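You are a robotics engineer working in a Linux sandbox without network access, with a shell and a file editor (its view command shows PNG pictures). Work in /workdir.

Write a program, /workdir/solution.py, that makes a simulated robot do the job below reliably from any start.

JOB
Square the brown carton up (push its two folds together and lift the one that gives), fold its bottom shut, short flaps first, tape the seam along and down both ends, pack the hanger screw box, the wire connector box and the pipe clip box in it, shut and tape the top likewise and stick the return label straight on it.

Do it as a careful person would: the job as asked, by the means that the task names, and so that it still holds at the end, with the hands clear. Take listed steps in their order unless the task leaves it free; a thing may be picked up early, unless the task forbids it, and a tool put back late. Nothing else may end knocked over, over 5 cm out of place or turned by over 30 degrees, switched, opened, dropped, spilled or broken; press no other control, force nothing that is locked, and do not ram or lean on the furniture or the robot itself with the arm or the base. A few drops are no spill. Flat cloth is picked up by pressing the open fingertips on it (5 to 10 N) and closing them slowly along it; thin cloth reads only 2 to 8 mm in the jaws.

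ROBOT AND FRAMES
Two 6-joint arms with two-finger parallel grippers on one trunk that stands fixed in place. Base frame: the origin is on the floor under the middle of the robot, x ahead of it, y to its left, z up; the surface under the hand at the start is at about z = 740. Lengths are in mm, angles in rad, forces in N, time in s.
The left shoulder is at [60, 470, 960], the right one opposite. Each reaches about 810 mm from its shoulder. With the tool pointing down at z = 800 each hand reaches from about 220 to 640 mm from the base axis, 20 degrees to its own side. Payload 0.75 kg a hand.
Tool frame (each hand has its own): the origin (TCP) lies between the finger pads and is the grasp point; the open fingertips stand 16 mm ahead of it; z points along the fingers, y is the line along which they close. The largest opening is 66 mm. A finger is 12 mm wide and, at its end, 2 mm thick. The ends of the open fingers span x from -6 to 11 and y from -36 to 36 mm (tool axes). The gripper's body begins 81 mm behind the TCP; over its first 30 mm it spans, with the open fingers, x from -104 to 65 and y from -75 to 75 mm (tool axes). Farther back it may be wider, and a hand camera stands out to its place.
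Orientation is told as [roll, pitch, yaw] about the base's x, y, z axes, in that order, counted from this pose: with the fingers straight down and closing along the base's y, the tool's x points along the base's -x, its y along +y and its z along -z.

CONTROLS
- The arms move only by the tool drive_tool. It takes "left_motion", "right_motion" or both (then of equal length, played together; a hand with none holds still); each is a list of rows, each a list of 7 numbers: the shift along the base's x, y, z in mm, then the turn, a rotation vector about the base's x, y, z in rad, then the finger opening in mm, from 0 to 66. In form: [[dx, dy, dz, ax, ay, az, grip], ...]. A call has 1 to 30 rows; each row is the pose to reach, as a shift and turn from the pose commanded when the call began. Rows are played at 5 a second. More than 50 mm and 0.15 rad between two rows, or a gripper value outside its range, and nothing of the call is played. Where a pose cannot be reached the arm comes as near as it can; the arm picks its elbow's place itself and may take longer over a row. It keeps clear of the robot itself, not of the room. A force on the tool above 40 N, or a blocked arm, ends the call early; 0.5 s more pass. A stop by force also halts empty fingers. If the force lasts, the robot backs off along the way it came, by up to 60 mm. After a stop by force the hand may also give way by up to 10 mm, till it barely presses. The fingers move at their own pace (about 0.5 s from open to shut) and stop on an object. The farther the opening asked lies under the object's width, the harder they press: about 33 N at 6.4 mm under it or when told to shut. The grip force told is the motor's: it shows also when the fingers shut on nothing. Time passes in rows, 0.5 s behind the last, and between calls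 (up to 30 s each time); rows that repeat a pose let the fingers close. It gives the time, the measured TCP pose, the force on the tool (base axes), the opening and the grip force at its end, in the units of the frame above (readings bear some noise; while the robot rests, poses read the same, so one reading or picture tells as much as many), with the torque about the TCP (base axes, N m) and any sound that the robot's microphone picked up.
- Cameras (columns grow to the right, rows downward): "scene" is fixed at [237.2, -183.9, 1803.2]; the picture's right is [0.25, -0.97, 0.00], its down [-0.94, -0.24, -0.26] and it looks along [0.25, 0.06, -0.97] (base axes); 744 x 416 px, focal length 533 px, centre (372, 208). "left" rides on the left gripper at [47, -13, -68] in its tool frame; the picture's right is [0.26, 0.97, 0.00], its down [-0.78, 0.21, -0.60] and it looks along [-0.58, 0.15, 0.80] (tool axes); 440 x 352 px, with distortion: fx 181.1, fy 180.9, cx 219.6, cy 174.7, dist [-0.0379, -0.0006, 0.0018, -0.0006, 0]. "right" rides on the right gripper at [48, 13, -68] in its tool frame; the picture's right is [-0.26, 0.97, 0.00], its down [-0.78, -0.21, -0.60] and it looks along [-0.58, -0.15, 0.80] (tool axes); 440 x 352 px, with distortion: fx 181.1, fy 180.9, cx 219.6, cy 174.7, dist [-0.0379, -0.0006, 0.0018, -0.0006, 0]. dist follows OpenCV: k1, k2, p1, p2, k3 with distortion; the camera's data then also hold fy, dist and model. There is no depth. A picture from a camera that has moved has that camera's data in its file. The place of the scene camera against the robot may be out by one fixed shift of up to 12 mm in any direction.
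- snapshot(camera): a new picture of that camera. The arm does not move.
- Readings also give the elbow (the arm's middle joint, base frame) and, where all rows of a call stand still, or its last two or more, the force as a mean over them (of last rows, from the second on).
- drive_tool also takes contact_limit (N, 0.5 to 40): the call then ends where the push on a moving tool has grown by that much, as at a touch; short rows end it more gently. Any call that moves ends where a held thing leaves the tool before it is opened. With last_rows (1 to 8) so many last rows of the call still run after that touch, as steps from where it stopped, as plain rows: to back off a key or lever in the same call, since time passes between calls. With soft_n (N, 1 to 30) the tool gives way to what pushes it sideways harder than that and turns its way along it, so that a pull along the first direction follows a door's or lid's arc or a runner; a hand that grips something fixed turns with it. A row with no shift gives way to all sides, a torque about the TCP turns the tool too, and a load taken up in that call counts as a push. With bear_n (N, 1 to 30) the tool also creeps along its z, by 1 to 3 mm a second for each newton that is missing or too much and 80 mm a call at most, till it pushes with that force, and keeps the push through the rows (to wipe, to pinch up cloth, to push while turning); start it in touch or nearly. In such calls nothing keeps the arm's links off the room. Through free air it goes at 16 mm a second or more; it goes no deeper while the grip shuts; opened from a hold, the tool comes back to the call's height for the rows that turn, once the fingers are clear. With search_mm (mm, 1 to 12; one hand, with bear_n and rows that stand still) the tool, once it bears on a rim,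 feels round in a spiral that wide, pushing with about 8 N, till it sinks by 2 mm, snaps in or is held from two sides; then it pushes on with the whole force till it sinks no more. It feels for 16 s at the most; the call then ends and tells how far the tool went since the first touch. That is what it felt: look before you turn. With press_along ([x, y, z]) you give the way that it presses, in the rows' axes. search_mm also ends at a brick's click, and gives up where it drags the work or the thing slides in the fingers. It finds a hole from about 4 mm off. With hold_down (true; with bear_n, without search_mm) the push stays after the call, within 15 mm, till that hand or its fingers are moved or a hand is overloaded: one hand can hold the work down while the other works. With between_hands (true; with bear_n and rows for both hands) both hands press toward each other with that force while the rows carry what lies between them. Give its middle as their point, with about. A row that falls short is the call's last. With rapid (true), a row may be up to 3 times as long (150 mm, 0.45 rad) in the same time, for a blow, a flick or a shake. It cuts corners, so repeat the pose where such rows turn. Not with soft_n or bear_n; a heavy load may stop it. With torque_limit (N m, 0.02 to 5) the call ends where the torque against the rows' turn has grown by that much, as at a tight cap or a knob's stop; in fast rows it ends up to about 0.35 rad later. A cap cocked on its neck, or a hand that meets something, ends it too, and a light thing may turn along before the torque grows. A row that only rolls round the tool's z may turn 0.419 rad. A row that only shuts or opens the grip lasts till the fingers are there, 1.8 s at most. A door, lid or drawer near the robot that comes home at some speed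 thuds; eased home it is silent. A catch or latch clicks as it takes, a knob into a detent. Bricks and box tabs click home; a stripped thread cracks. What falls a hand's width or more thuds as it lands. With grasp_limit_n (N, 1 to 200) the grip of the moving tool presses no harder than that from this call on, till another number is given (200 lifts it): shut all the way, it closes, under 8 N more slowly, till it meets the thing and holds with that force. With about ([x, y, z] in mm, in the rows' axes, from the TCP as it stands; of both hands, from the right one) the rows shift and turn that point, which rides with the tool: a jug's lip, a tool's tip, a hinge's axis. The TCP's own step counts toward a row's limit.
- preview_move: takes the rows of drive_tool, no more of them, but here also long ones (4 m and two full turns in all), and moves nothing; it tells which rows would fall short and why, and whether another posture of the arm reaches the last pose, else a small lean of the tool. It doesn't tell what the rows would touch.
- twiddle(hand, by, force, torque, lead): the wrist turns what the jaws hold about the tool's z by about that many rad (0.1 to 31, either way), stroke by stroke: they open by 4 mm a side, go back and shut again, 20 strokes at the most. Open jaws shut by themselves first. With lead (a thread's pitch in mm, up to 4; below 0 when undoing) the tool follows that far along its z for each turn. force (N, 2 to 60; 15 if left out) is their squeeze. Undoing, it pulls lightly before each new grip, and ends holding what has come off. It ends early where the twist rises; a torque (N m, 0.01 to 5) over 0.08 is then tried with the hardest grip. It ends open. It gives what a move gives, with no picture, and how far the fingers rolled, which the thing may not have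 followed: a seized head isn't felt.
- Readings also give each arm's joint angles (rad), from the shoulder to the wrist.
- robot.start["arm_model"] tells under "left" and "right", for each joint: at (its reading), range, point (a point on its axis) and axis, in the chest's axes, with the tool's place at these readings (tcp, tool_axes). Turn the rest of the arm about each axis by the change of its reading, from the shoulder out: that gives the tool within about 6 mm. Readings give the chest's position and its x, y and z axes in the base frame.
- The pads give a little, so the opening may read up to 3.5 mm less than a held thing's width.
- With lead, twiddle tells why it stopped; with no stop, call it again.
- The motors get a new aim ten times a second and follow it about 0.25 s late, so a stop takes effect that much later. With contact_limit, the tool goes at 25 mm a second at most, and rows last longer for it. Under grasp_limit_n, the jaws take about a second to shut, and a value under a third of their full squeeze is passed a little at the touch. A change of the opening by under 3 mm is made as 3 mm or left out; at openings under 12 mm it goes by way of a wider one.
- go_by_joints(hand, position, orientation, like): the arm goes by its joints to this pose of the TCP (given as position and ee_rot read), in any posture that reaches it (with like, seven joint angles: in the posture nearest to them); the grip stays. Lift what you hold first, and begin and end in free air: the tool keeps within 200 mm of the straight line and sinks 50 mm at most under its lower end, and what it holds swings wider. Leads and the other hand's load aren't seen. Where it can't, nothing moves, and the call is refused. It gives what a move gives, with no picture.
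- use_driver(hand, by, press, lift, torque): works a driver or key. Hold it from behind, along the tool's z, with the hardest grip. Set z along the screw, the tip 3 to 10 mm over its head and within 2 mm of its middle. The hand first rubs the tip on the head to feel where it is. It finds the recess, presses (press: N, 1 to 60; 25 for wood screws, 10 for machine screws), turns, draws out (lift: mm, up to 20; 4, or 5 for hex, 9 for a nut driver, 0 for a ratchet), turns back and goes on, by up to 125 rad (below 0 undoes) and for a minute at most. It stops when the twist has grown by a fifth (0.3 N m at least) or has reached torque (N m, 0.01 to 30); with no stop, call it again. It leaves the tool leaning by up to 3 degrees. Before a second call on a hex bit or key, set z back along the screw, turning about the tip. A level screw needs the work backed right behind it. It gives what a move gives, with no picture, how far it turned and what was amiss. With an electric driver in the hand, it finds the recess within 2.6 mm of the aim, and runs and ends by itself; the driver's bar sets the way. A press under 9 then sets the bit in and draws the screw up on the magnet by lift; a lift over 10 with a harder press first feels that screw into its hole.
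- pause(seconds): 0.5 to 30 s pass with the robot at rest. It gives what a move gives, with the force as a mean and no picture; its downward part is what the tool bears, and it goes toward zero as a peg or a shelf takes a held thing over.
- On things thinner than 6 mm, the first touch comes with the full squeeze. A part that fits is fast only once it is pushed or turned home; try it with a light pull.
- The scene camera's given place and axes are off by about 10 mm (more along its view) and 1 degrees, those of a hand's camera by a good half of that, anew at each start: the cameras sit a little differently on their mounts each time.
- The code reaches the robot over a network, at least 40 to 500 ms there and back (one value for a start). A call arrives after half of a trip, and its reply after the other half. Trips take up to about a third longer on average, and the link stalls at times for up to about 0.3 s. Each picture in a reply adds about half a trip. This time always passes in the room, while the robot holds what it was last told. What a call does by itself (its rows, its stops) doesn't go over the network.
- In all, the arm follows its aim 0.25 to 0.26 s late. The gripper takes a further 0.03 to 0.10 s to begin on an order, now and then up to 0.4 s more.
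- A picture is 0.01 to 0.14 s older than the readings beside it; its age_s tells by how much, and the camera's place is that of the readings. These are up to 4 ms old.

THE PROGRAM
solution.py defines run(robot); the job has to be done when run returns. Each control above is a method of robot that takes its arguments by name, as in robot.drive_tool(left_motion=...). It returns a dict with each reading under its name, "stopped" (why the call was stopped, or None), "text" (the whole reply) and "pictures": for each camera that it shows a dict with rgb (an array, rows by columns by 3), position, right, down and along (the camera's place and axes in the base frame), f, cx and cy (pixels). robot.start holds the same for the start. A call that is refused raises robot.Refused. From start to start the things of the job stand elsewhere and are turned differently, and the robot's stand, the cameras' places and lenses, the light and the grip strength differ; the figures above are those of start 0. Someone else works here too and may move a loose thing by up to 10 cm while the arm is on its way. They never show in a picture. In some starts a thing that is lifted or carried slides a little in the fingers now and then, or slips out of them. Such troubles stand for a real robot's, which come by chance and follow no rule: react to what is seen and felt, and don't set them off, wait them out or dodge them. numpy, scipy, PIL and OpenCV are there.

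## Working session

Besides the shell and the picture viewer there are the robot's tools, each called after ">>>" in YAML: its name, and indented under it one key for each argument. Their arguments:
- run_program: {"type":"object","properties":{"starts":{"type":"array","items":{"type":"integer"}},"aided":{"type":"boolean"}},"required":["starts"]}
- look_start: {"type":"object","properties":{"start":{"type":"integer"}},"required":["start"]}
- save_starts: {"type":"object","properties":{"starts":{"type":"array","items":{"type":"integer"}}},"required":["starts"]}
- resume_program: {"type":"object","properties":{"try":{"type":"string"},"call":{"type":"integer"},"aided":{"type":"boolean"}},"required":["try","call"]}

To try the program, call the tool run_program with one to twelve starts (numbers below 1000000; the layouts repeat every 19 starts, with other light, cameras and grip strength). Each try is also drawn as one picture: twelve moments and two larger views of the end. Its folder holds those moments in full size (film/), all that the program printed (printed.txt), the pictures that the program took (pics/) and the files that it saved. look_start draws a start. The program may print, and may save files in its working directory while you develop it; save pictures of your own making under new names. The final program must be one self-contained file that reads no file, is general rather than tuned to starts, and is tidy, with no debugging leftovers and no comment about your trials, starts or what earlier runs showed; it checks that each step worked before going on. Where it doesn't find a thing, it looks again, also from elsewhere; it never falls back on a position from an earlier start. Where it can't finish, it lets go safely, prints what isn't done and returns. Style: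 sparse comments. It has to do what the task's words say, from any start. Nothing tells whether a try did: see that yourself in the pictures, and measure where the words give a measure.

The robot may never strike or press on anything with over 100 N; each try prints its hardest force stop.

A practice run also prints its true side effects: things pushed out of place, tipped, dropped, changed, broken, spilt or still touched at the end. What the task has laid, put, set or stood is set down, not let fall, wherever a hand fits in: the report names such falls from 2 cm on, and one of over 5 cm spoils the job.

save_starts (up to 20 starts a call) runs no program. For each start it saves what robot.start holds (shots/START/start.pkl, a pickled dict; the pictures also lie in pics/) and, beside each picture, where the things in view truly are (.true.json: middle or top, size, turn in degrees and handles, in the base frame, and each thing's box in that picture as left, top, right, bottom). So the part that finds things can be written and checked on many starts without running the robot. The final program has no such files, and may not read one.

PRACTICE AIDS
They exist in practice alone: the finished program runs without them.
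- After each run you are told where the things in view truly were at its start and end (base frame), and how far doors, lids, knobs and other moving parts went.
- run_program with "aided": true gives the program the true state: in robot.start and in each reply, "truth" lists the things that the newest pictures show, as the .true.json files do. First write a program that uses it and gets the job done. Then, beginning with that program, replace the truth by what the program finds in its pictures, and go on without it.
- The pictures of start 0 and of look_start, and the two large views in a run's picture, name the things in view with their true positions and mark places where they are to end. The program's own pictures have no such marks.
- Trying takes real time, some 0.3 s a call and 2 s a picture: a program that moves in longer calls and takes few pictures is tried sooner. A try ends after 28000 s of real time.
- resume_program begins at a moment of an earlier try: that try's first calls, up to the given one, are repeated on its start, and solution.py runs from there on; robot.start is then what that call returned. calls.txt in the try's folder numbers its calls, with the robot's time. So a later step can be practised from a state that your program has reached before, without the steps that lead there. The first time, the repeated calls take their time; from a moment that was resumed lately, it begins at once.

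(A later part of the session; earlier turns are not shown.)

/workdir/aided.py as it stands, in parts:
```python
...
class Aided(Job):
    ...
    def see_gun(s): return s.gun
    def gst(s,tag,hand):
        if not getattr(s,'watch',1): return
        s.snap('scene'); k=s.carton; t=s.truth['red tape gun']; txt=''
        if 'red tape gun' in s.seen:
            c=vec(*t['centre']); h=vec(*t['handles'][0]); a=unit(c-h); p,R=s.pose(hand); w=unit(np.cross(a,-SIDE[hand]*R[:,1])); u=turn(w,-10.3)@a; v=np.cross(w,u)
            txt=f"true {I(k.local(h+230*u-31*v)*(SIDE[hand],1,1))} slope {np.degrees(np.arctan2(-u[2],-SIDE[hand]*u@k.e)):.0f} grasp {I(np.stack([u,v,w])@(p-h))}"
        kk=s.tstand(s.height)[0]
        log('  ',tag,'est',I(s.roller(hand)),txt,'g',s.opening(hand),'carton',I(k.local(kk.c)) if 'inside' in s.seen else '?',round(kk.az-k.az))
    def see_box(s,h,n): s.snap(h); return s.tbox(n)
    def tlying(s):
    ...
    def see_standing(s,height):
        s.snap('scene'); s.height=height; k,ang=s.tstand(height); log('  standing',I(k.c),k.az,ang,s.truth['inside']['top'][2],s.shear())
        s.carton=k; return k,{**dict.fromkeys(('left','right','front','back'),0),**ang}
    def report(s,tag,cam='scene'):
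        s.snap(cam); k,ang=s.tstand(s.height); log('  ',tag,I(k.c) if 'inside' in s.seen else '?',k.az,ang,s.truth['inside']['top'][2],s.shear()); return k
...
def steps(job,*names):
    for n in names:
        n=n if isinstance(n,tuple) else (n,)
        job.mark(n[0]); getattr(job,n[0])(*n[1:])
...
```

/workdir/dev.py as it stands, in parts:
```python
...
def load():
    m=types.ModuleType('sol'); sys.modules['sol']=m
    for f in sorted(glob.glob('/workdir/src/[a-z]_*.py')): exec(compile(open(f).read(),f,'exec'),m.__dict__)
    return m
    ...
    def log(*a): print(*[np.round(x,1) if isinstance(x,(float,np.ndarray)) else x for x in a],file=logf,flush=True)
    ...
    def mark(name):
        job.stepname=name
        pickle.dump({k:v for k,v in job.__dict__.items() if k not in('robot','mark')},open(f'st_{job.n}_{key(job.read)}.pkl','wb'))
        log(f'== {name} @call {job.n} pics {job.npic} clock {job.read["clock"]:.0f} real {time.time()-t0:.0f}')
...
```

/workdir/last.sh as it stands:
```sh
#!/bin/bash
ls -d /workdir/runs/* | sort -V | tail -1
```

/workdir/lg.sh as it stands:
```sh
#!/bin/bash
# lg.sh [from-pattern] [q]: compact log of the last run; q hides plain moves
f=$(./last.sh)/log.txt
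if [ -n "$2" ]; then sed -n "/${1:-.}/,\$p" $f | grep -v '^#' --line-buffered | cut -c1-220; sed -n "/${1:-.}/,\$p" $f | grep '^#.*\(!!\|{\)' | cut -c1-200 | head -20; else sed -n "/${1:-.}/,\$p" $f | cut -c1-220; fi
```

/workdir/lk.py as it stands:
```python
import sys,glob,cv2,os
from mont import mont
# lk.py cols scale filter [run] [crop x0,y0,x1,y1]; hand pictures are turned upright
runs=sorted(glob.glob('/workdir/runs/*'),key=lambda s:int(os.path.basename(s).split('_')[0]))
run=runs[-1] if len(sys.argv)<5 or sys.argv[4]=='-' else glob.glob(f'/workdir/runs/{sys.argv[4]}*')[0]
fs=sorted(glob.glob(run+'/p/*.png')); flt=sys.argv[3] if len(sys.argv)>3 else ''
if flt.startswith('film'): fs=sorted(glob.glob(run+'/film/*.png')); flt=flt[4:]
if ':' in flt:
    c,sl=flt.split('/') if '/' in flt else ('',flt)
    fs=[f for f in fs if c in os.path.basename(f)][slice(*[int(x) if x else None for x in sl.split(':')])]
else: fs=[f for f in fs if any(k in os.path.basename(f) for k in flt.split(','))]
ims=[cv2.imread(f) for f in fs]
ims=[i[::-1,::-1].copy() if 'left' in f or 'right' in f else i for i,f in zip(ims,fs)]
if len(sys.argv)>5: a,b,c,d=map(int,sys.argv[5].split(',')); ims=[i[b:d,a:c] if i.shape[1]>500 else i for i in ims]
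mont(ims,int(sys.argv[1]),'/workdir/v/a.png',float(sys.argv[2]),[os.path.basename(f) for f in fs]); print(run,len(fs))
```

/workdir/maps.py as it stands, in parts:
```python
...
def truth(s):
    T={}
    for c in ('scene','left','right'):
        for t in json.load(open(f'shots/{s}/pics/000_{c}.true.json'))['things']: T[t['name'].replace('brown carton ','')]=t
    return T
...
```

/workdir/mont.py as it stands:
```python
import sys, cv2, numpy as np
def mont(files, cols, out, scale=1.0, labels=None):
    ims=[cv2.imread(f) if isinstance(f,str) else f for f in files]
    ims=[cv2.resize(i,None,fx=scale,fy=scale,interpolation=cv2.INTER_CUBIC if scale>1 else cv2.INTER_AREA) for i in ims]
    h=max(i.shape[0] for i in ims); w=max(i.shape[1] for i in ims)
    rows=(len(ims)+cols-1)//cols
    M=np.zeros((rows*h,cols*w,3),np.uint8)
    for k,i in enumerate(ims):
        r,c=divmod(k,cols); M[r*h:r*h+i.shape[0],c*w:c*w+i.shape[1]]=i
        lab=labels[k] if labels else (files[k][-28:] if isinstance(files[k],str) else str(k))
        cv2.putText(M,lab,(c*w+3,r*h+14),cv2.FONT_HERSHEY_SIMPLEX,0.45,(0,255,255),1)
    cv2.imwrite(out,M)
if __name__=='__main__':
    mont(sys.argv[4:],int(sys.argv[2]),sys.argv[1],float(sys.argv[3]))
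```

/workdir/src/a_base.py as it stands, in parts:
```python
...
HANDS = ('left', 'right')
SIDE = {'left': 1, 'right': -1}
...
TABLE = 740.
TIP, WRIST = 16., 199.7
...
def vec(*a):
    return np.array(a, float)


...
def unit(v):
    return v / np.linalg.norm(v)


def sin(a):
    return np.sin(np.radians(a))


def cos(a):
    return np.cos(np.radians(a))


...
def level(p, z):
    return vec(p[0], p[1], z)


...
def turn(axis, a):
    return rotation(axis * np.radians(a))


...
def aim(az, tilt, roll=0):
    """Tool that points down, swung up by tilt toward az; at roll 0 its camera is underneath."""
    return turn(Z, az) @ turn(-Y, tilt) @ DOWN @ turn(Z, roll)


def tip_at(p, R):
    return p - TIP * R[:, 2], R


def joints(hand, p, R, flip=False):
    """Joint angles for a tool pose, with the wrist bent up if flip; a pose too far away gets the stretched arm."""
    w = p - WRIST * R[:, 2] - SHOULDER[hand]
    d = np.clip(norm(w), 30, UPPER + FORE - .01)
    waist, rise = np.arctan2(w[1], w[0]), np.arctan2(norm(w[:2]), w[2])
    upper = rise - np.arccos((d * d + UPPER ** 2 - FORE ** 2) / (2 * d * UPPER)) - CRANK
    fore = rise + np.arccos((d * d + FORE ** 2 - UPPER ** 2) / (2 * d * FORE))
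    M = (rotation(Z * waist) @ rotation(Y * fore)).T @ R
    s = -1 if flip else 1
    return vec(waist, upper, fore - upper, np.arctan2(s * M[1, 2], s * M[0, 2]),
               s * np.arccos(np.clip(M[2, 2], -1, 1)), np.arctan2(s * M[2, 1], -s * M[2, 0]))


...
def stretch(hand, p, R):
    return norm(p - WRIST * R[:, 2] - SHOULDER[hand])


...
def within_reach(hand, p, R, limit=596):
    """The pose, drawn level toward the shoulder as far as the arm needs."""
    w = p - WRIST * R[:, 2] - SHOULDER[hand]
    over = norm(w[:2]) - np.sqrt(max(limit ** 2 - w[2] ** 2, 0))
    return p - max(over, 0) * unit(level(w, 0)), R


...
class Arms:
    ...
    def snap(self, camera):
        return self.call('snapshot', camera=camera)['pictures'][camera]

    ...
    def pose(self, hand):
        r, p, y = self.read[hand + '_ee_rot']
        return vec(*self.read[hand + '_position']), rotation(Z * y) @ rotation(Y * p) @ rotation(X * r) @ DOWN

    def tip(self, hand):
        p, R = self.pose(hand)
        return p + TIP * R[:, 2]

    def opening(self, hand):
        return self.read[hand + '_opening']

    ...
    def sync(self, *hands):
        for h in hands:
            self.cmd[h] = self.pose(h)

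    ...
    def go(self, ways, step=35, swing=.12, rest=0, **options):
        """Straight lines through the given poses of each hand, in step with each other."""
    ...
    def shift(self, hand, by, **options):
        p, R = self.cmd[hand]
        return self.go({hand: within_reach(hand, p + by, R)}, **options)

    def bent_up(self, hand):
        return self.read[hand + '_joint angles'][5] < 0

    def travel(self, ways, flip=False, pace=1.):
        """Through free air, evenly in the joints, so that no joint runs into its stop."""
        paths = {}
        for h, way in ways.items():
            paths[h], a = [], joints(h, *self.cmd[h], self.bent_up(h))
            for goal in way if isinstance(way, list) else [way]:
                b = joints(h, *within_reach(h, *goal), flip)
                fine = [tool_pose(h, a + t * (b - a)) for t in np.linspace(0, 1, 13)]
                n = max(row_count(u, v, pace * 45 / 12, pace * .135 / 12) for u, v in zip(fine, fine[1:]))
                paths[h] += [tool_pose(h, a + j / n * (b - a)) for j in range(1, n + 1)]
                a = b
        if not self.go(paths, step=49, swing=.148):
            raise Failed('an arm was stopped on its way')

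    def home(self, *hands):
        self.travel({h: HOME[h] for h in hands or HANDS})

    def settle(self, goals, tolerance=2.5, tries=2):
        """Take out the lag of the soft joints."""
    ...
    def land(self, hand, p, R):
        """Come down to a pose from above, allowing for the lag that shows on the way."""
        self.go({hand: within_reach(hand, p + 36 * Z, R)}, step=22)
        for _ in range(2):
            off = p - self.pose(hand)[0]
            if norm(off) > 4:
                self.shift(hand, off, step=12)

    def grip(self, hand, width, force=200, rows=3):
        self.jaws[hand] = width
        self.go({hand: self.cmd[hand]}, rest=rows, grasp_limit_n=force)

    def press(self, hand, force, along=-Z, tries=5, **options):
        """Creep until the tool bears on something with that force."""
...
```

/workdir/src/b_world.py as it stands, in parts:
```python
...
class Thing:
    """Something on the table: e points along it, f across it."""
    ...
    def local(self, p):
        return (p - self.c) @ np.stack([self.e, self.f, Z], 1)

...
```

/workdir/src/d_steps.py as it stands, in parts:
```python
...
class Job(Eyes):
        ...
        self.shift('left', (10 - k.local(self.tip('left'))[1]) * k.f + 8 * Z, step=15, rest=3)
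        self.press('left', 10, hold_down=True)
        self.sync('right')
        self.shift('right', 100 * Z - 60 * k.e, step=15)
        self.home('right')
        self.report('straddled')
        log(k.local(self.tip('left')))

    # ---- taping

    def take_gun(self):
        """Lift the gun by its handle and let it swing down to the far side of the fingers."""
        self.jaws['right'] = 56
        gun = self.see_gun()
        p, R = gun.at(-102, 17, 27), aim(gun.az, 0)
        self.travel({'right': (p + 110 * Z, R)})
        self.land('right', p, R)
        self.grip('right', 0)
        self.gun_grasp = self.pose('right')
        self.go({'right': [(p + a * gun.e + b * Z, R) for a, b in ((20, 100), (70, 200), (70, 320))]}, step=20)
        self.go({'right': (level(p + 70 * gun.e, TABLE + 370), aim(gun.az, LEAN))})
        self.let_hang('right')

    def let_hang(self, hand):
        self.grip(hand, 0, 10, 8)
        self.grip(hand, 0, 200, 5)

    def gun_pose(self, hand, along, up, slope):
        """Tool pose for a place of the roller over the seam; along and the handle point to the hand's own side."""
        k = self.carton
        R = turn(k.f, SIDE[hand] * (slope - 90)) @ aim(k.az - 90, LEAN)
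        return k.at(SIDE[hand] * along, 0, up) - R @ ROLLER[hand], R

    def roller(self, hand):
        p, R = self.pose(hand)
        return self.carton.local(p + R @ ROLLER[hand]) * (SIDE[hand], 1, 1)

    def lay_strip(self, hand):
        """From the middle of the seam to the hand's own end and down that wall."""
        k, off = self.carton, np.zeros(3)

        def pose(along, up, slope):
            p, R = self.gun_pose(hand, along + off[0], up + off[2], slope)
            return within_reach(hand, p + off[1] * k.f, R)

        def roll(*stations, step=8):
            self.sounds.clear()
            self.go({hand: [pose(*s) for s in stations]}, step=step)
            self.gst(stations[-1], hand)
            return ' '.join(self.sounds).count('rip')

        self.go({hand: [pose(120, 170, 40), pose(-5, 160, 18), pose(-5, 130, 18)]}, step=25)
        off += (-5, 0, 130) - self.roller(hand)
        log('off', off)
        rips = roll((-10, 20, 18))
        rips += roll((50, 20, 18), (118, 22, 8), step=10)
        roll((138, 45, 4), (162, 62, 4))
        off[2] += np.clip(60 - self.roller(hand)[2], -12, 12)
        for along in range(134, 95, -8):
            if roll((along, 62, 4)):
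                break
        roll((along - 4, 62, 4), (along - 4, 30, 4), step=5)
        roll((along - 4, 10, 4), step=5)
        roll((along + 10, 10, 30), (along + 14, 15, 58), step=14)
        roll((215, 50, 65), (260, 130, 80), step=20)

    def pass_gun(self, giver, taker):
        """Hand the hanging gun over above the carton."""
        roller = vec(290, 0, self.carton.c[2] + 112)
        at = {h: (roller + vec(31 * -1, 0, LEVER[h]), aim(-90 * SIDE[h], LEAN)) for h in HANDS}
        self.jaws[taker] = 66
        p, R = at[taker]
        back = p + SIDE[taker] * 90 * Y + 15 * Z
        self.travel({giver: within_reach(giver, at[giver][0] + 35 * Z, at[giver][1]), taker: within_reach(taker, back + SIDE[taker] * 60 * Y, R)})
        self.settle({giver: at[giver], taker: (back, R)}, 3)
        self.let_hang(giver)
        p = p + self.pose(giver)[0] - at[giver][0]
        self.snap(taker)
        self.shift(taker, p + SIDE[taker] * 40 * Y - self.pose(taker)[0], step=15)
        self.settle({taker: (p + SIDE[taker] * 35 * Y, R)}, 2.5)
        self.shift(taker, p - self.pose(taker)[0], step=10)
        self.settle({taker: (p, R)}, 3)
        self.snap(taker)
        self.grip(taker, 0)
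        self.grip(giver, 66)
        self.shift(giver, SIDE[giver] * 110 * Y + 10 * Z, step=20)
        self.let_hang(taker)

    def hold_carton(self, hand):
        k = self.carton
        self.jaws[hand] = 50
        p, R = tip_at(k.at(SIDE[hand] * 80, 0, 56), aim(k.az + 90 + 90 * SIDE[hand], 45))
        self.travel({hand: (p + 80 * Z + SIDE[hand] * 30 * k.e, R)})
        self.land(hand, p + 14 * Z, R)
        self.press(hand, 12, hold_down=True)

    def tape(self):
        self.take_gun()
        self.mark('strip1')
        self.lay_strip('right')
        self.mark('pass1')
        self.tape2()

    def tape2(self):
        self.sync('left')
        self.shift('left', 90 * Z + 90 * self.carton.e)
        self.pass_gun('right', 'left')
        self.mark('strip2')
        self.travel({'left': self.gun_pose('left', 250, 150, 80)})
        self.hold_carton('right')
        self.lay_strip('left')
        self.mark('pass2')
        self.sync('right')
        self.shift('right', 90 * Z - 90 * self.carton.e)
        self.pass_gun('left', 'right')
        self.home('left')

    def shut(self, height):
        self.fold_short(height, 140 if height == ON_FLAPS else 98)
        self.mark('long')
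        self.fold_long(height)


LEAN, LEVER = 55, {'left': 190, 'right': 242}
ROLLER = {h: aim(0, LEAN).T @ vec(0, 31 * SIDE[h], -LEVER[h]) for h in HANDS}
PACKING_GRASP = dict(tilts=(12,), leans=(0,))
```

```bash
cd /workdir && ./lg.sh 
```

```text
#160 R(428,-625,869) lag(18,-5,23) F(-9,4,2) g56
#161 R(434,-628,798) lag(12,-2,20) F(3,-1,4) g56
#162 R(439,-630,779) lag(20,-3,22) F(-9,2,3) g56
#163 R(448,-631,781) lag(18,-2,23) F(-10,4,2) g56
#164 R(450,-631,781) lag(17,-2,23) F(-4,2,4) g22
   shut True h in tool (-6,3,12) u in tool [-1.0, -0.0, -0.04] tcp in gun (-5,-3,12) g 22.0 h (454,-627,769)
#166 R(487,-621,1060) lag(9,-1,42) F(0,-0,-10) g22
   up True h in tool (2,2,21) u in tool [-0.49, 0.03, 0.87] tcp in gun (-18,-2,12) g 21.6 h (483,-618,1039)
#168 R(466,-626,1054) lag(10,1,36) F(15,-7,1) g22
#169 R(466,-625,1054) lag(10,0,36) F(11,-5,-1) g22
#170 R(466,-625,1054) lag(10,0,36) F(8,-4,-3) g22
   hung True h in tool (9,2,23) u in tool [0.17, 0.02, 0.98] tcp in gun (-24,-1,5) g 21.6 h (460,-623,1030)
[ 37.4 -45.1 253.9]
== hung @call 171 pics 17 clock 306 real 27
#172 R(381,-310,1104) lag(15,1,23) F(1,-1,1) g22
   free est (-4,-26,108) true (-5,-36,125) slope 18 grasp (-23,-2,6) g 21.6 carton (0,1,0) 0
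== over @call 173 pics 18 clock 310 real 35
#174 R(384,-304,1054) lag(13,1,23) F(0,-1,0) g22
   (80, []) est (-10,-24,59) true (-11,-33,77) slope 18 grasp (-23,-4,5) g 21.6 carton (0,1,0) 0
#176 R(384,-303,1039) lag(13,-1,18) F(0,-3,3) g22
   (60, []) est (-13,-23,49) true (-15,-32,69) slope 16 grasp (-23,-3,4) g 21.6 carton (0,1,0) 0
#178 R(385,-302,1027) lag(11,-1,15) F(2,-1,5) g22
   (45, []) est (-15,-20,39) true (-20,-32,67) slope 13 grasp (-23,-3,5) g 21.6 carton (0,1,0) 0
#180 R(385,-302,1012) lag(11,-2,15) F(1,-2,5) g22
   (30, []) est (-16,-21,25) true (-24,-32,65) slope 10 grasp (-22,-4,5) g 22.2 carton (0,1,0) 0
#182 R(386,-301,999) lag(10,-2,13) F(2,-2,8) g23
   (15, []) est (-18,-19,14) true (-28,-34,66) slope 7 grasp (-22,-2,3) g 22.8 carton (0,1,0) 0
#184 R(388,-301,989) lag(8,-3,9) F(2,-0,11) g24
   (0, []) est (-20,-16,7) true (-32,-30,67) slope 4 grasp (-22,-3,3) g 24.0 carton (0,1,0) 0
== end @call 185 pics 24 clock 319 real 54
```

```bash
cd /workdir && cat > cfg.py <<'E'
exec(open('/workdir/aided.py').read())
LEAN=10
def main(job):
    self=job; hand='right'
    k=self.carton; self.ROL[1]=-31
    ROLLER[hand]=self.ROL
    off=np.zeros(3); off[1]=-self.roller(hand)[1]+8; log(off)
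    def roll(*st,step=8):
        self.sounds.clear(); self.go({hand:[(lambda p,R:(p+off[1]*k.f,R))(*self.gun_pose(hand,*s)) for s in st]},step=step); self.gst((st[-1],self.sounds),hand)
    for z in (80,60,50,40,30): roll((-10,z,18))
    roll((50,30,18),step=10); roll((112,30,10),step=10)
    roll((135,50,5),(165,62,4)); 
    job.mark('out')
    roll((165,30,4))
    for a in (145,135,125,115): roll((a,30,4))
    roll((115,10,4)); roll((115,-10,4))
    job.mark('down')
    roll((122,-5,30)); roll((126,0,45)); roll((126,5,58)); roll((160,30,65)); roll((230,90,80))
    self.snap('right')
E
```

```text
(no output)
```

>>> resume_program:
  try: "066_start5"
  call: 173
  aided: true

```text
start 5: the program ran to its end; ended at 349 s after 41 calls; force stops 0; side effects: rt carton back bottom is still touched; rt carton front bottom is still touched; rt gun is still touched; picture: runs/067_start5/film.png
truly, at the start (base frame, mm): hanger screw box middle [398.0, 162.0, 760.0], turned 84.0 degrees; brown carton inside top [475.0, -165.0, 828.0], turned -90.0 degrees; wire connector box middle [503.0, 227.0, 760.0], turned -74.0 degrees; pipe clip box middle [512.0, 92.0, 758.0], turned 139.0 degrees; return label middle [620.0, 80.0, 815.0], turned -90.0 degrees; brown carton left bottom flap middle [430.0, -130.0, 749.0], turned to 0.0 degrees (shut 90.0, open 0.0); brown carton front bottom flap middle [426.0, -165.0, 742.0], turned to 0.0 degrees (shut 90.0, open 0.0); brown carton left wall middle [520.0, -130.0, 749.0], turned to 2.0 degrees (shut 90.0, open 0.0); brown carton back bottom flap middle [426.0, -335.0, 752.0], turned to 0.0 degrees (shut 90.0, open 0.0); brown carton back wall middle [520.0, -335.0, 752.0], turned to 178.0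 degrees (shut 90.0, open 0.0); brown carton left top flap middle [610.0, -130.0, 749.0], turned to 0.0 degrees (shut 90.0, open 0.0); brown carton front top flap middle [614.0, -165.0, 742.0], turned to 0.0 degrees (shut 90.0, open 0.0); label feeder middle [646.0, 80.0, 777.0], turned -90.0 degrees; brown carton back top flap middle [614.0, -335.0, 752.0], turned to 0.0 degrees (shut 90.0, open 0.0)
truly, at the end (base frame, mm): brown carton middle [335.0, -79.0, 872.0], turned -92.0 degrees; hanger screw box middle [407.0, 331.0, 760.0], turned 180.0 degrees; brown carton inside top [421.0, -82.0, 919.0], turned -92.0 degrees; wire connector box middle [503.0, 227.0, 760.0], turned -74.0 degrees; pipe clip box middle [543.0, 345.0, 758.0], turned 179.0 degrees; return label middle [620.0, 80.0, 815.0], turned -90.0 degrees; brown carton left bottom flap middle [425.0, 0.0, 921.0], turned to 89.7 degrees (shut 90.0, open 0.0); brown carton front bottom flap middle [377.0, -80.0, 924.0], turned to 90.0 degrees (shut 90.0, open 0.0); brown carton back bottom flap middle [464.0, -77.0, 926.0], turned to 90.0 degrees (shut 90.0, open 0.0); brown carton right bottom flap middle [416.0, -157.0, 921.0], turned to 89.7 degrees (shut 90.0, open 0.0); red tape gun middle [409.0, -300.0, 1084.0], turned 123.0 degrees; brown carton back wall middle [508.0, -78.0, 876.0], turned to 87.9 degrees (shut 90.0, open 0.0); brown carton front top flap middle [330.0, -79.0, 779.0], turned to -8.9 degrees (shut 90.0, open 0.0); brown carton right wall middle [418.0, -200.0, 874.0], turned to 92.1 degrees (shut 90.0, open 0.0); brown carton right top flap middle [419.0, -201.0, 784.0], turned to -0.7 degrees (shut 90.0, open 0.0); label feeder middle [646.0, 80.0, 777.0], turned -90.0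 degrees
truly, parts that move: brown carton left bottom flap turns from 90 (shut) to 0 (open) degrees: 0 at the start, 0 to 89.9 on the way, 89.7 at the end; brown carton front bottom flap turns from 90 (shut) to 0 (open) degrees: 0 at the start, 0 to 90.1 on the way, 90 at the end; brown carton left wall turns from 90 (shut) to 0 (open) degrees: 2 at the start, 2 to 2 on the way, 2 at the end; brown carton back bottom flap turns from 90 (shut) to 0 (open) degrees: 0 at the start, 0 to 90.1 on the way, 90 at the end; brown carton back wall turns from 90 (shut) to 0 (open) degrees: 178 at the start, 87.9 to 178 on the way, 87.9 at the end; brown carton left top flap turns from 90 (shut) to 0 (open) degrees: 0 at the start, 0 to 0 on the way, 0 at the end; brown carton front top flap turns from 90 (shut) to 0 (open) degrees: 0 at the start, -8.9 to 0 on the way, -8.9 at the end; brown carton back top flap turns from 90 (shut) to 0 (open) degrees: 0 at the start, 0 to 0 on the way, 0 at the end
```

```bash
cd /workdir && ./lg.sh 
```

```text
[ 0.  33.5  0. ]
#174 R(415,-308,1042) lag(15,-1,22) F(-5,-2,1) g22
   ((-10, 80, 18), []) est (-13,8,64) true (-9,3,67) slope 17 grasp (-22,-4,3) g 21.6 carton (0,1,0) 0
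#176 R(418,-308,1029) lag(12,-1,15) F(2,-2,4) g22 {'heard': 'rip'}
   ((-10, 60, 18), ['rip']) est (-15,12,54) true (-14,5,67) slope 14 grasp (-22,-4,3) g 21.6 carton (0,1,0) 0
#178 R(419,-308,1019) lag(11,-1,15) F(1,-3,5) g22 {'heard': 'rip'}
   ((-10, 50, 18), ['rip']) est (-15,14,45) true (-18,7,68) slope 11 grasp (-22,-3,2) g 22.0 carton (0,1,0) 0
#180 R(419,-308,1008) lag(11,-1,15) F(1,-2,5) g22
   ((-10, 40, 18), []) est (-15,14,35) true (-21,7,68) slope 8 grasp (-22,-3,3) g 22.4 carton (0,1,0) 0
#182 R(420,-307,1001) lag(10,-2,13) F(1,-1,7) g23
   ((-10, 30, 18), []) est (-17,16,30) true (-24,9,66) slope 7 grasp (-22,-3,4) g 22.8 carton (0,1,0) 0
#184 R(414,-364,998) lag(12,-6,16) F(-7,5,5) g23 {'heard': 'rip'}
   ((50, 30, 18), ['rip']) est (39,11,28) true (33,3,66) slope 7 grasp (-21,-4,3) g 22.8 carton (0,1,0) 0
#186 R(408,-439,962) lag(14,-5,18) F(-7,6,4) g23 {'heard': 'rip, rip'}
   ((112, 30, 10), ['rip, rip']) est (104,10,24) true (101,5,66) slope -1 grasp (-23,-4,2) g 22.8 carton (0,1,0) 0
#188 R(406,-500,961) lag(14,-4,25) F(-6,7,-2) g22 {'heard': 'rip'}
   ((165, 62, 4), ['rip']) est (160,10,45) true (165,3,55) slope 1 grasp (-21,-6,1) g 21.6 carton (0,1,0) 0
== out @call 189 pics 26 clock 325 real 32
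#190 R(405,-500,931) lag(14,-4,22) F(-4,3,1) g22
   ((165, 30, 4), []) est (160,9,16) true (165,3,26) slope 1 grasp (-22,-6,1) g 21.6 carton (0,1,0) 0
#192 R(407,-484,926) lag(13,1,28) F(5,-6,-7) g22
   ((145, 30, 4), []) est (145,9,11) true (149,5,19) slope 2 grasp (-22,-7,1) g 21.6 carton (0,1,0) 0
#194 R(408,-474,924) lag(13,-0,30) F(7,-7,-13) g22
   ((135, 30, 4), []) est (134,9,9) true (138,4,19) slope 1 grasp (-22,-7,1) g 21.6 carton (0,1,0) 0
#196 R(409,-472,925) lag(13,9,29) F(7,-12,-11) g22 {'heard': 'rip'}
   ((125, 30, 4), ['rip']) est (133,16,10) true (137,8,14) slope 2 grasp (-22,-6,2) g 21.8 carton (0,1,0) 1
#198 R(410,-466,925) lag(11,12,29) F(7,-13,-10) g23
   ((115, 30, 4), []) est (126,22,10) true (136,13,-3) slope 7 grasp (-20,-7,2) g 22.6 carton (2,4,0) 1
#200 R(411,-465,912) lag(11,11,21) F(-1,-7,1) g23
   ((115, 10, 4), []) est (126,24,-5) true (135,15,-16) slope 7 grasp (-20,-7,1) g 22.6 carton (2,5,0) 1
#202 R(409,-465,893) lag(13,11,20) F(-6,-6,2) g23
   ((115, -10, 4), []) est (126,23,-23) true (135,16,-35) slope 7 grasp (-20,-7,0) g 22.6 carton (2,5,0) 1
== down @call 203 pics 33 clock 335 real 51
#204 R(410,-414,992) lag(14,0,33) F(1,-1,-11) g23
   ((122, -5, 30), []) est (117,3,-30) true (135,-8,-40) slope 33 grasp (-20,-5,3) g 22.8 carton (2,6,0) 1
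#206 R(412,-372,1042) lag(14,2,36) F(2,-1,-10) g23
   ((126, 0, 45), []) est (122,1,-31) true (145,-15,-39) slope 49 grasp (-21,-3,4) g 22.6 carton (2,6,0) 1
#208 R(421,-335,1082) lag(8,14,32) F(-4,-5,-7) g23
   ((126, 5, 58), []) est (138,15,-26) true (164,-1,-30) slope 63 grasp (-21,-0,5) g 22.6 carton (2,6,0) 1
#210 R(416,-328,1123) lag(12,3,28) F(-10,-2,-12) g23
   ((160, 30, 65), []) est (157,8,4) true (187,-8,2) slope 70 grasp (-22,-0,4) g 22.6 carton (2,6,0) 1
#212 R(419,-329,1197) lag(9,-0,26) F(-11,-4,-16) g23 {'heard': 'snap'}
   ((230, 90, 80), ['snap']) est (223,10,65) true (249,-3,68) slope 84 grasp (-23,1,5) g 22.6 carton (2,6,0) 1
== end @call 214 pics 39 clock 348 real 76
```

```bash
cd /workdir && python3 lk.py 3 0.9 -9: - 250,100,600,400
```

```text
/workdir/runs/067_start5 9
```

View /workdir/v/a.png

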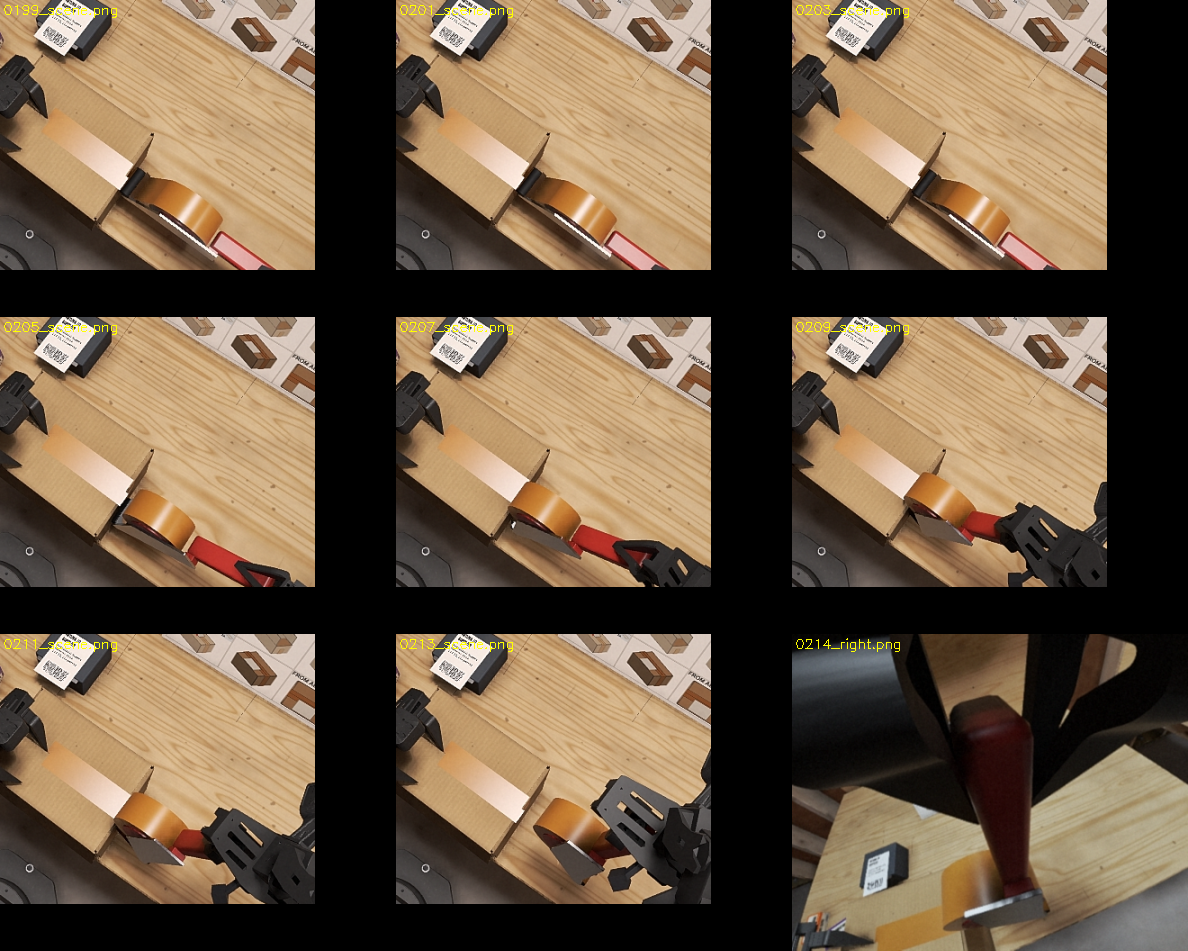

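```bash
cd /workdir && ls runs/067_start5/film; python3 -c "
import cv2
im=cv2.imread('runs/067_start5/film.png'); print(im.shape); cv2.imwrite('v/b.png',im[int(im.shape[0]*.55):])"
```

```text
00_289s.png
01_311s.png
02_315s.png
03_317s.png
04_320s.png
05_325s.png
06_330s.png
07_332s.png
08_335s.png
09_341s.png
10_345s.png
11_349s.png
(1000, 1280, 3)
```

View /workdir/v/b.png

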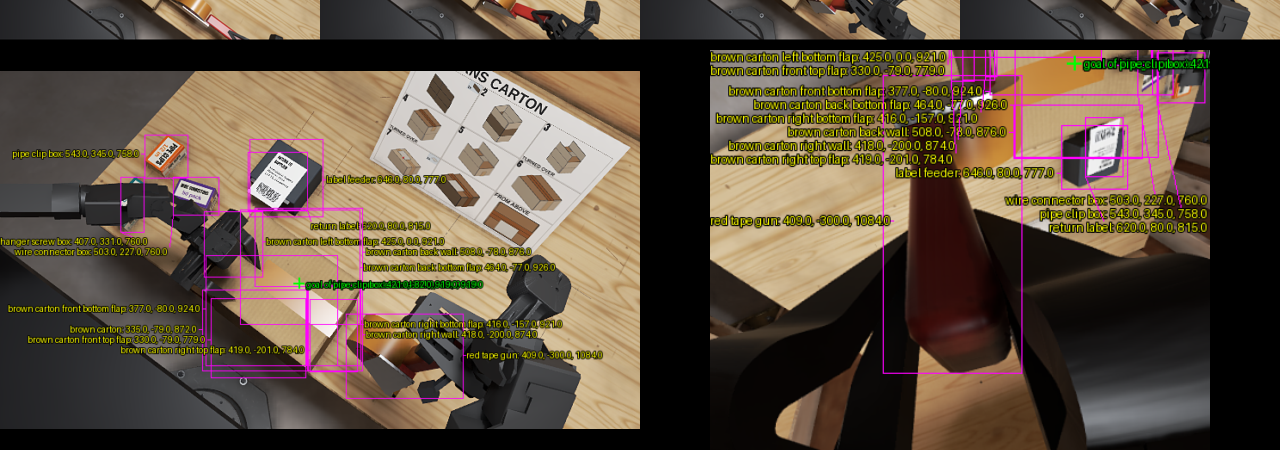

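```bash
cd /workdir && python3 - <<'E'
s=open('src/a_base.py').read()
s=s.replace('''def joints(hand, p, R, flip=False):
    """Joint angles for a tool pose, with the wrist bent up if flip; a pose too far away gets the stretched arm."""''','''def joints(hand, p, R):
    """Joint angles for a tool pose; a pose too far away gets the stretched arm."""''')
s=s.replace('''    s = -1 if flip else 1
    return vec(waist, upper, fore - upper, np.arctan2(s * M[1, 2], s * M[0, 2]),
               s * np.arccos(np.clip(M[2, 2], -1, 1)), np.arctan2(s * M[2, 1], -s * M[2, 0]))''','''    return vec(waist, upper, fore - upper, np.arctan2(M[1, 2], M[0, 2]),
               np.arccos(np.clip(M[2, 2], -1, 1)), np.arctan2(M[2, 1], -M[2, 0]))''')
s=s.replace('''    def bent_up(self, hand):
        return self.read[hand + '_joint angles'][5] < 0

    def travel(self, ways, flip=False, pace=1.):''','''    def travel(self, ways, pace=1.):''')
s=s.replace("joints(h, *self.cmd[h], self.bent_up(h))","joints(h, *self.cmd[h])").replace("*goal), flip)","*goal))")
open('src/a_base.py','w').write(s)
s=open('src/d_steps.py').read()
i=s.index('    # ---- taping'); j=s.index('    def shut(self')
s=s[:i]+'''    # ---- taping

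    def take_gun(self):
        """Lift the gun by its handle and let it swing down under the fingertips."""
        self.jaws['right'] = 56
        gun = self.see_gun()
        p, R = gun.at(-100, 17, 42), aim(gun.az, 0)
        self.travel({'right': (p + 110 * Z, R)})
        self.land('right', p, R)
        self.grip('right', 0)
        self.go({'right': [(p + a * gun.e + b * Z, R) for a, b in ((20, 100), (70, 200), (50, 320))]}, step=20)
        self.go({'right': (level(p + 30 * gun.e, TABLE + 360), aim(gun.az, LEAN['right'] + 3))})
        self.let_hang('right')

    def let_hang(self, hand):
        """Ease the grip so that the gun hangs plumb, which tells where its roller is."""
        self.grip(hand, 0, 10, 8)
        self.grip(hand, 0, 200, 5)
        down = unit(self.pose(hand)[1].T @ -Z * (1, 0, 1))
        self.nose = TIP * Z + LEVER[hand] * down + 31 * SIDE[hand] * Y

    def gun_pose(self, hand, place, slope):
        """Tool pose for a place (along, across, up) of the roller; along and the handle point to the hand's side."""
        k = self.carton
        R = turn(k.f, SIDE[hand] * (slope - 90)) @ aim(k.az - 90, np.degrees(np.arctan2(self.nose[0], self.nose[2] - TIP)))
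        return within_reach(hand, k.at(SIDE[hand] * place[0], *place[1:]) - R @ self.nose, R)

    def roller(self, hand):
        p, R = self.pose(hand)
        return self.carton.local(p + R @ self.nose) * (SIDE[hand], 1, 1)

    def lay_strip(self, hand):
        """From the middle of the seam to the hand's own end and down that wall."""
        off = np.zeros(3)

        def roll(*stations, step=8):
            self.sounds.clear()
            self.go({hand: [self.gun_pose(hand, off + (along, 0, up), slope) for along, up, slope in stations]}, step=step)
            self.gst((stations[-1], self.sounds), hand)
            return ' '.join(self.sounds).count('rip')

        roll((120, 150, 45), (-5, 150, 18), step=28)
        off += (-5, 0, 150) - self.roller(hand)
        roll((-12, 100, 18), step=12)
        off += (-12, 0, 100) - self.roller(hand)
        log('off', off)
        for up in range(54, 5, -12):
            if roll((-12, up, 18)):
                break
        up -= 14
        for along, slope in (-12, 18), (50, 18), (112, 13):
            roll((along, up, slope), step=10)
            off[1] -= .6 * self.roller(hand)[1]
        roll((135, up + 15, 9), (168, 35, 8))
        off += np.clip((168, 0, 24) - self.roller(hand), -20, 20) * (1, .6, 1)
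        for along in range(138, 95, -9):
            if roll((along, 35, 8)):
                break
        roll((along - 4, 35, 8), (along - 4, 8, 8), step=5)
        roll((along - 6, 22, 30), (along - 12, 40, 60), step=14)
        roll((190, 70, 65), (245, 140, 70), step=20)

    def pass_gun(self, giver, taker):
        """Hand the hanging gun over above the carton."""
        tips = {h: vec(270, -110, self.carton.c[2] + 105 + LEVER[h]) for h in HANDS}
        R = {'left': aim(-90, 80), 'right': aim(90, LEAN['right'] + 3)}
        back = R[taker][:, 2] * -1
        self.jaws[taker] = 66
        self.travel({giver: tip_at(tips[giver] + 30 * Z, R[giver]),
                     taker: tip_at(tips[taker] + 60 * back + SIDE[taker] * 130 * Y, R[taker])})
        self.settle({giver: tip_at(tips[giver], R[giver])}, 5)
        self.let_hang(giver)
        goal = self.tip(giver) + tips[taker] - tips[giver] - SIDE[taker] * (12 if taker == 'left' else 6) * Y
        self.shift(taker, goal + 50 * back - self.tip(taker), step=20)
        self.settle({taker: tip_at(goal + 45 * back, R[taker])}, 2.5)
        self.snap(taker)
        self.shift(taker, goal - self.tip(taker), step=10)
        self.settle({taker: tip_at(goal, R[taker])}, 3)
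        self.grip(taker, 0)
        self.gpose(taker)
        self.grip(giver, 66)
        self.shift(giver, -50 * R[giver][:, 2] + SIDE[giver] * 90 * Y, step=20)
        self.gpose(taker)

    def hold_carton(self, hand):
        k = self.carton
        self.jaws[hand] = 66
        p, R = tip_at(k.at(SIDE[hand] * 85, 0, 56), aim(k.az + 90 + 90 * SIDE[hand], 45))
        self.travel({hand: (p + 80 * Z + SIDE[hand] * 30 * k.e, R)})
        self.land(hand, p + 14 * Z, R)
        self.press(hand, 12, hold_down=True)

    def let_go(self, hand):
        self.sync(hand)
        self.shift(hand, 90 * Z + SIDE[hand] * 90 * self.carton.e)

    def put_gun_back(self):
        """Set the gun's head down and lower its handle toward the robot."""
        gun = self.gun
        head, radius = gun.at(-100, 17, 29) + 245 * gun.e, 245
        self.let_hang('right')

        def at(slope, lean):
            return within_reach('right', *tip_at(head + radius * (sin(slope) * Z - cos(slope) * gun.e), aim(gun.az, lean)))

        p, R = at(66, 55)
        self.travel({'right': [(level(p, self.cmd['right'][0][2]), aim(gun.az, 28)), (p + 90 * Z, R)]})
        self.gpose('right')
        self.go({'right': (p + 15 * Z, R)}, step=10)
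        self.gpose('right')
        self.grip('right', 0, 15, 4)
        self.go({'right': [at(52, 35), at(38, 15), at(24, 0), at(10, 0)]}, step=14)
        self.gpose('right')
        self.shift('right', at(0, 0)[0] - 3 * Z - self.pose('right')[0], step=6)
        self.gpose('right')
        self.grip('right', 56)
        self.shift('right', 120 * Z)
        self.gpose('right')

    def tape(self):
        self.take_gun()
        self.gpose('right')
        self.report('held')
        self.see_standing(self.carton.c[2])
        self.go({'right': self.gun_pose('right', (330, 0, 60), 75)})
        self.mark('strip1')
        self.lay_strip('right')
        self.mark('pass1')
        self.tape2()

    def tape2(self):
        self.let_go('left')
        self.pass_gun('right', 'left')
        self.travel({'left': tip_at(self.carton.at(235, -30, 110 + LEVER['left']), aim(self.carton.az - 90, LEAN['left'] - 5))})
        self.let_hang('left')
        self.gpose('left')
        self.mark('strip2')
        self.tape3()

    def tape3(self):
        self.see_standing(self.carton.c[2])
        self.hold_carton('right')
        self.lay_strip('left')
        self.mark('pass2')
        self.tape4()

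    def tape4(self):
        self.let_go('right')
        self.pass_gun('left', 'right')
        self.home('left')
        self.mark('back')
        self.put_gun_back()
        self.home('right')

'''+s[j:]
s=s.replace("""LEAN, LEVER = 55, {'left': 190, 'right': 242}
ROLLER = {h: aim(0, LEAN).T @ vec(0, 31 * SIDE[h], -LEVER[h]) for h in HANDS}
""","""LEAN, LEVER = {'left': 20, 'right': 25}, {'left': 199, 'right': 241}
""")
open('src/d_steps.py','w').write(s)
s=open('aided.py').read()
s=s.replace("    def see_box(","""    def gpose(s,hand):
        if not getattr(s,'watch',1): return
        s.snap(hand); t=s.truth['red tape gun']; p,R=s.pose(hand); c=vec(*t['centre']); h=vec(*t['handles'][0])
        a=unit(c-h); w=unit(np.cross(a,-SIDE[hand]*R[:,1])); u=turn(w,-10.3)@a; v=np.cross(w,u)
        log('   gun',hand,'red tape gun' in s.seen,'lean %.0f'%np.degrees(np.arctan2(u@R[:,0],u@R[:,2])),'tips in gun',I(np.stack([u,v,w])@(s.tip(hand)-h)),'u',np.round(u,2).tolist(),'g',s.opening(hand),'c',I(c),t['yaw'])
    def see_box(""")
open('aided.py','w').write(s)
E
cat > cfg.py <<'E'
exec(open('/workdir/aided.py').read())
def main(job):
    steps(job,'tape')
E
cat > t1.py <<'E'
import dev,numpy as np
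S=dev.load(); globals().update(S.__dict__)
for h,R in (('left',aim(-90,80)),('right',aim(90,28))):
  for z in (875,795):
    for dz in (0,30):
      P=tip_at(vec(270,-110,z+105+LEVER[h]+dz),R); print(h,np.array2string(joints(h,*P),precision=2),round(stretch(h,*P)))
k=Thing((415,-84,875),88)
P=tip_at(k.at(235,-30,110+199),aim(-2,15)); print(np.array2string(joints('left',*P),precision=2),round(stretch('left',*P)))
E
python3 t1.py
```

```text
left [-1.05  0.22  1.43 -1.35  0.52  1.42] 495
left [-1.05  0.22  1.33 -1.2   0.55  1.24] 511
left [-1.05  0.27  1.62 -1.79  0.52  1.92] 459
left [-1.05  0.25  1.56 -1.63  0.51  1.74] 471
right [ 0.89  0.06  0.97  0.3   1.72 -0.58] 561
right [ 0.89  0.15  0.72  0.31  1.87 -0.53] 586
right [ 0.89 -0.06  1.4   0.3   1.42 -0.67] 499
right [ 0.89 -0.03  1.26  0.3   1.52 -0.64] 522
[-0.85  0.48  0.39  0.22  2.08 -0.69] 603
```

```bash
cd /workdir && python3 - <<'E'
s=open('src/d_steps.py').read()
s=s.replace("""        self.travel({'left': tip_at(self.carton.at(235, -30, 110 + LEVER['left']), aim(self.carton.az - 90, LEAN['left'] - 5))})
""","""        self.travel({'left': tip_at(vec(320, 220, self.carton.c[2] + 105 + LEVER['left']), aim(0, LEAN['left']))})
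""")
open('src/d_steps.py','w').write(s)
E
```

```text
(no output)
```

>>> resume_program:
  try: "064_start5"
  call: 159
  aided: true

```text
start 5: the program ran to its end; ended at 477 s after 146 calls; force stops 0; side effects: none; picture: runs/068_start5/film.png
truly, at the start (base frame, mm): hanger screw box middle [398.0, 162.0, 760.0], turned 84.0 degrees; brown carton inside top [475.0, -165.0, 828.0], turned -90.0 degrees; wire connector box middle [503.0, 227.0, 760.0], turned -74.0 degrees; pipe clip box middle [512.0, 92.0, 758.0], turned 139.0 degrees; return label middle [620.0, 80.0, 815.0], turned -90.0 degrees; brown carton left bottom flap middle [430.0, -130.0, 749.0], turned to 0.0 degrees (shut 90.0, open 0.0); brown carton front bottom flap middle [426.0, -165.0, 742.0], turned to 0.0 degrees (shut 90.0, open 0.0); brown carton left wall middle [520.0, -130.0, 749.0], turned to 2.0 degrees (shut 90.0, open 0.0); brown carton back bottom flap middle [426.0, -335.0, 752.0], turned to 0.0 degrees (shut 90.0, open 0.0); brown carton back wall middle [520.0, -335.0, 752.0], turned to 178.0 degrees (shut 90.0, open 0.0); brown carton left top flap middle [610.0, -130.0, 749.0], turned to 0.0 degrees (shut 90.0, open 0.0); brown carton front top flap middle [614.0, -165.0, 742.0], turned to 0.0 degrees (shut 90.0, open 0.0); label feeder middle [646.0, 80.0, 777.0], turned -90.0 degrees; brown carton back top flap middle [614.0, -335.0, 752.0], turned to 0.0 degrees (shut 90.0, open 0.0)
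truly, at the end (base frame, mm): brown carton middle [348.0, -7.0, 876.0], turned -74.0 degrees; hanger screw box middle [407.0, 331.0, 760.0], turned 180.0 degrees; brown carton inside top [431.0, 16.0, 921.0], turned -74.0 degrees; wire connector box middle [503.0, 227.0, 760.0], turned -74.0 degrees; pipe clip box middle [543.0, 345.0, 758.0], turned 179.0 degrees; return label middle [620.0, 80.0, 815.0], turned -90.0 degrees; brown carton left bottom flap middle [411.0, 94.0, 924.0], turned to 88.5 degrees (shut 90.0, open 0.0); red tape gun middle [546.0, -587.0, 769.0], turned 14.0 degrees
truly, parts that move: brown carton left bottom flap turns from 90 (shut) to 0 (open) degrees: 0 at the start, 0 to 90 on the way, 88.5 at the end; brown carton front bottom flap turns from 90 (shut) to 0 (open) degrees: 0 at the start, 0 to 90.3 on the way, 50.7 at the end; brown carton left wall turns from 90 (shut) to 0 (open) degrees: 2 at the start, 2 to 2 on the way, 2 at the end; brown carton back bottom flap turns from 90 (shut) to 0 (open) degrees: 0 at the start, 0 to 90.2 on the way, 52.6 at the end; brown carton back wall turns from 90 (shut) to 0 (open) degrees: 178 at the start, 87.9 to 178 on the way, 88.7 at the end; brown carton left top flap turns from 90 (shut) to 0 (open) degrees: 0 at the start, 0 to 0 on the way, 0 at the end; brown carton front top flap turns from 90 (shut) to 0 (open) degrees: 0 at the start, -9.6 to 0.7 on the way, 0.7 at the end; brown carton back top flap turns from 90 (shut) to 0 (open) degrees: 0 at the start, 0 to 9.4 on the way, -0 at the end
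```

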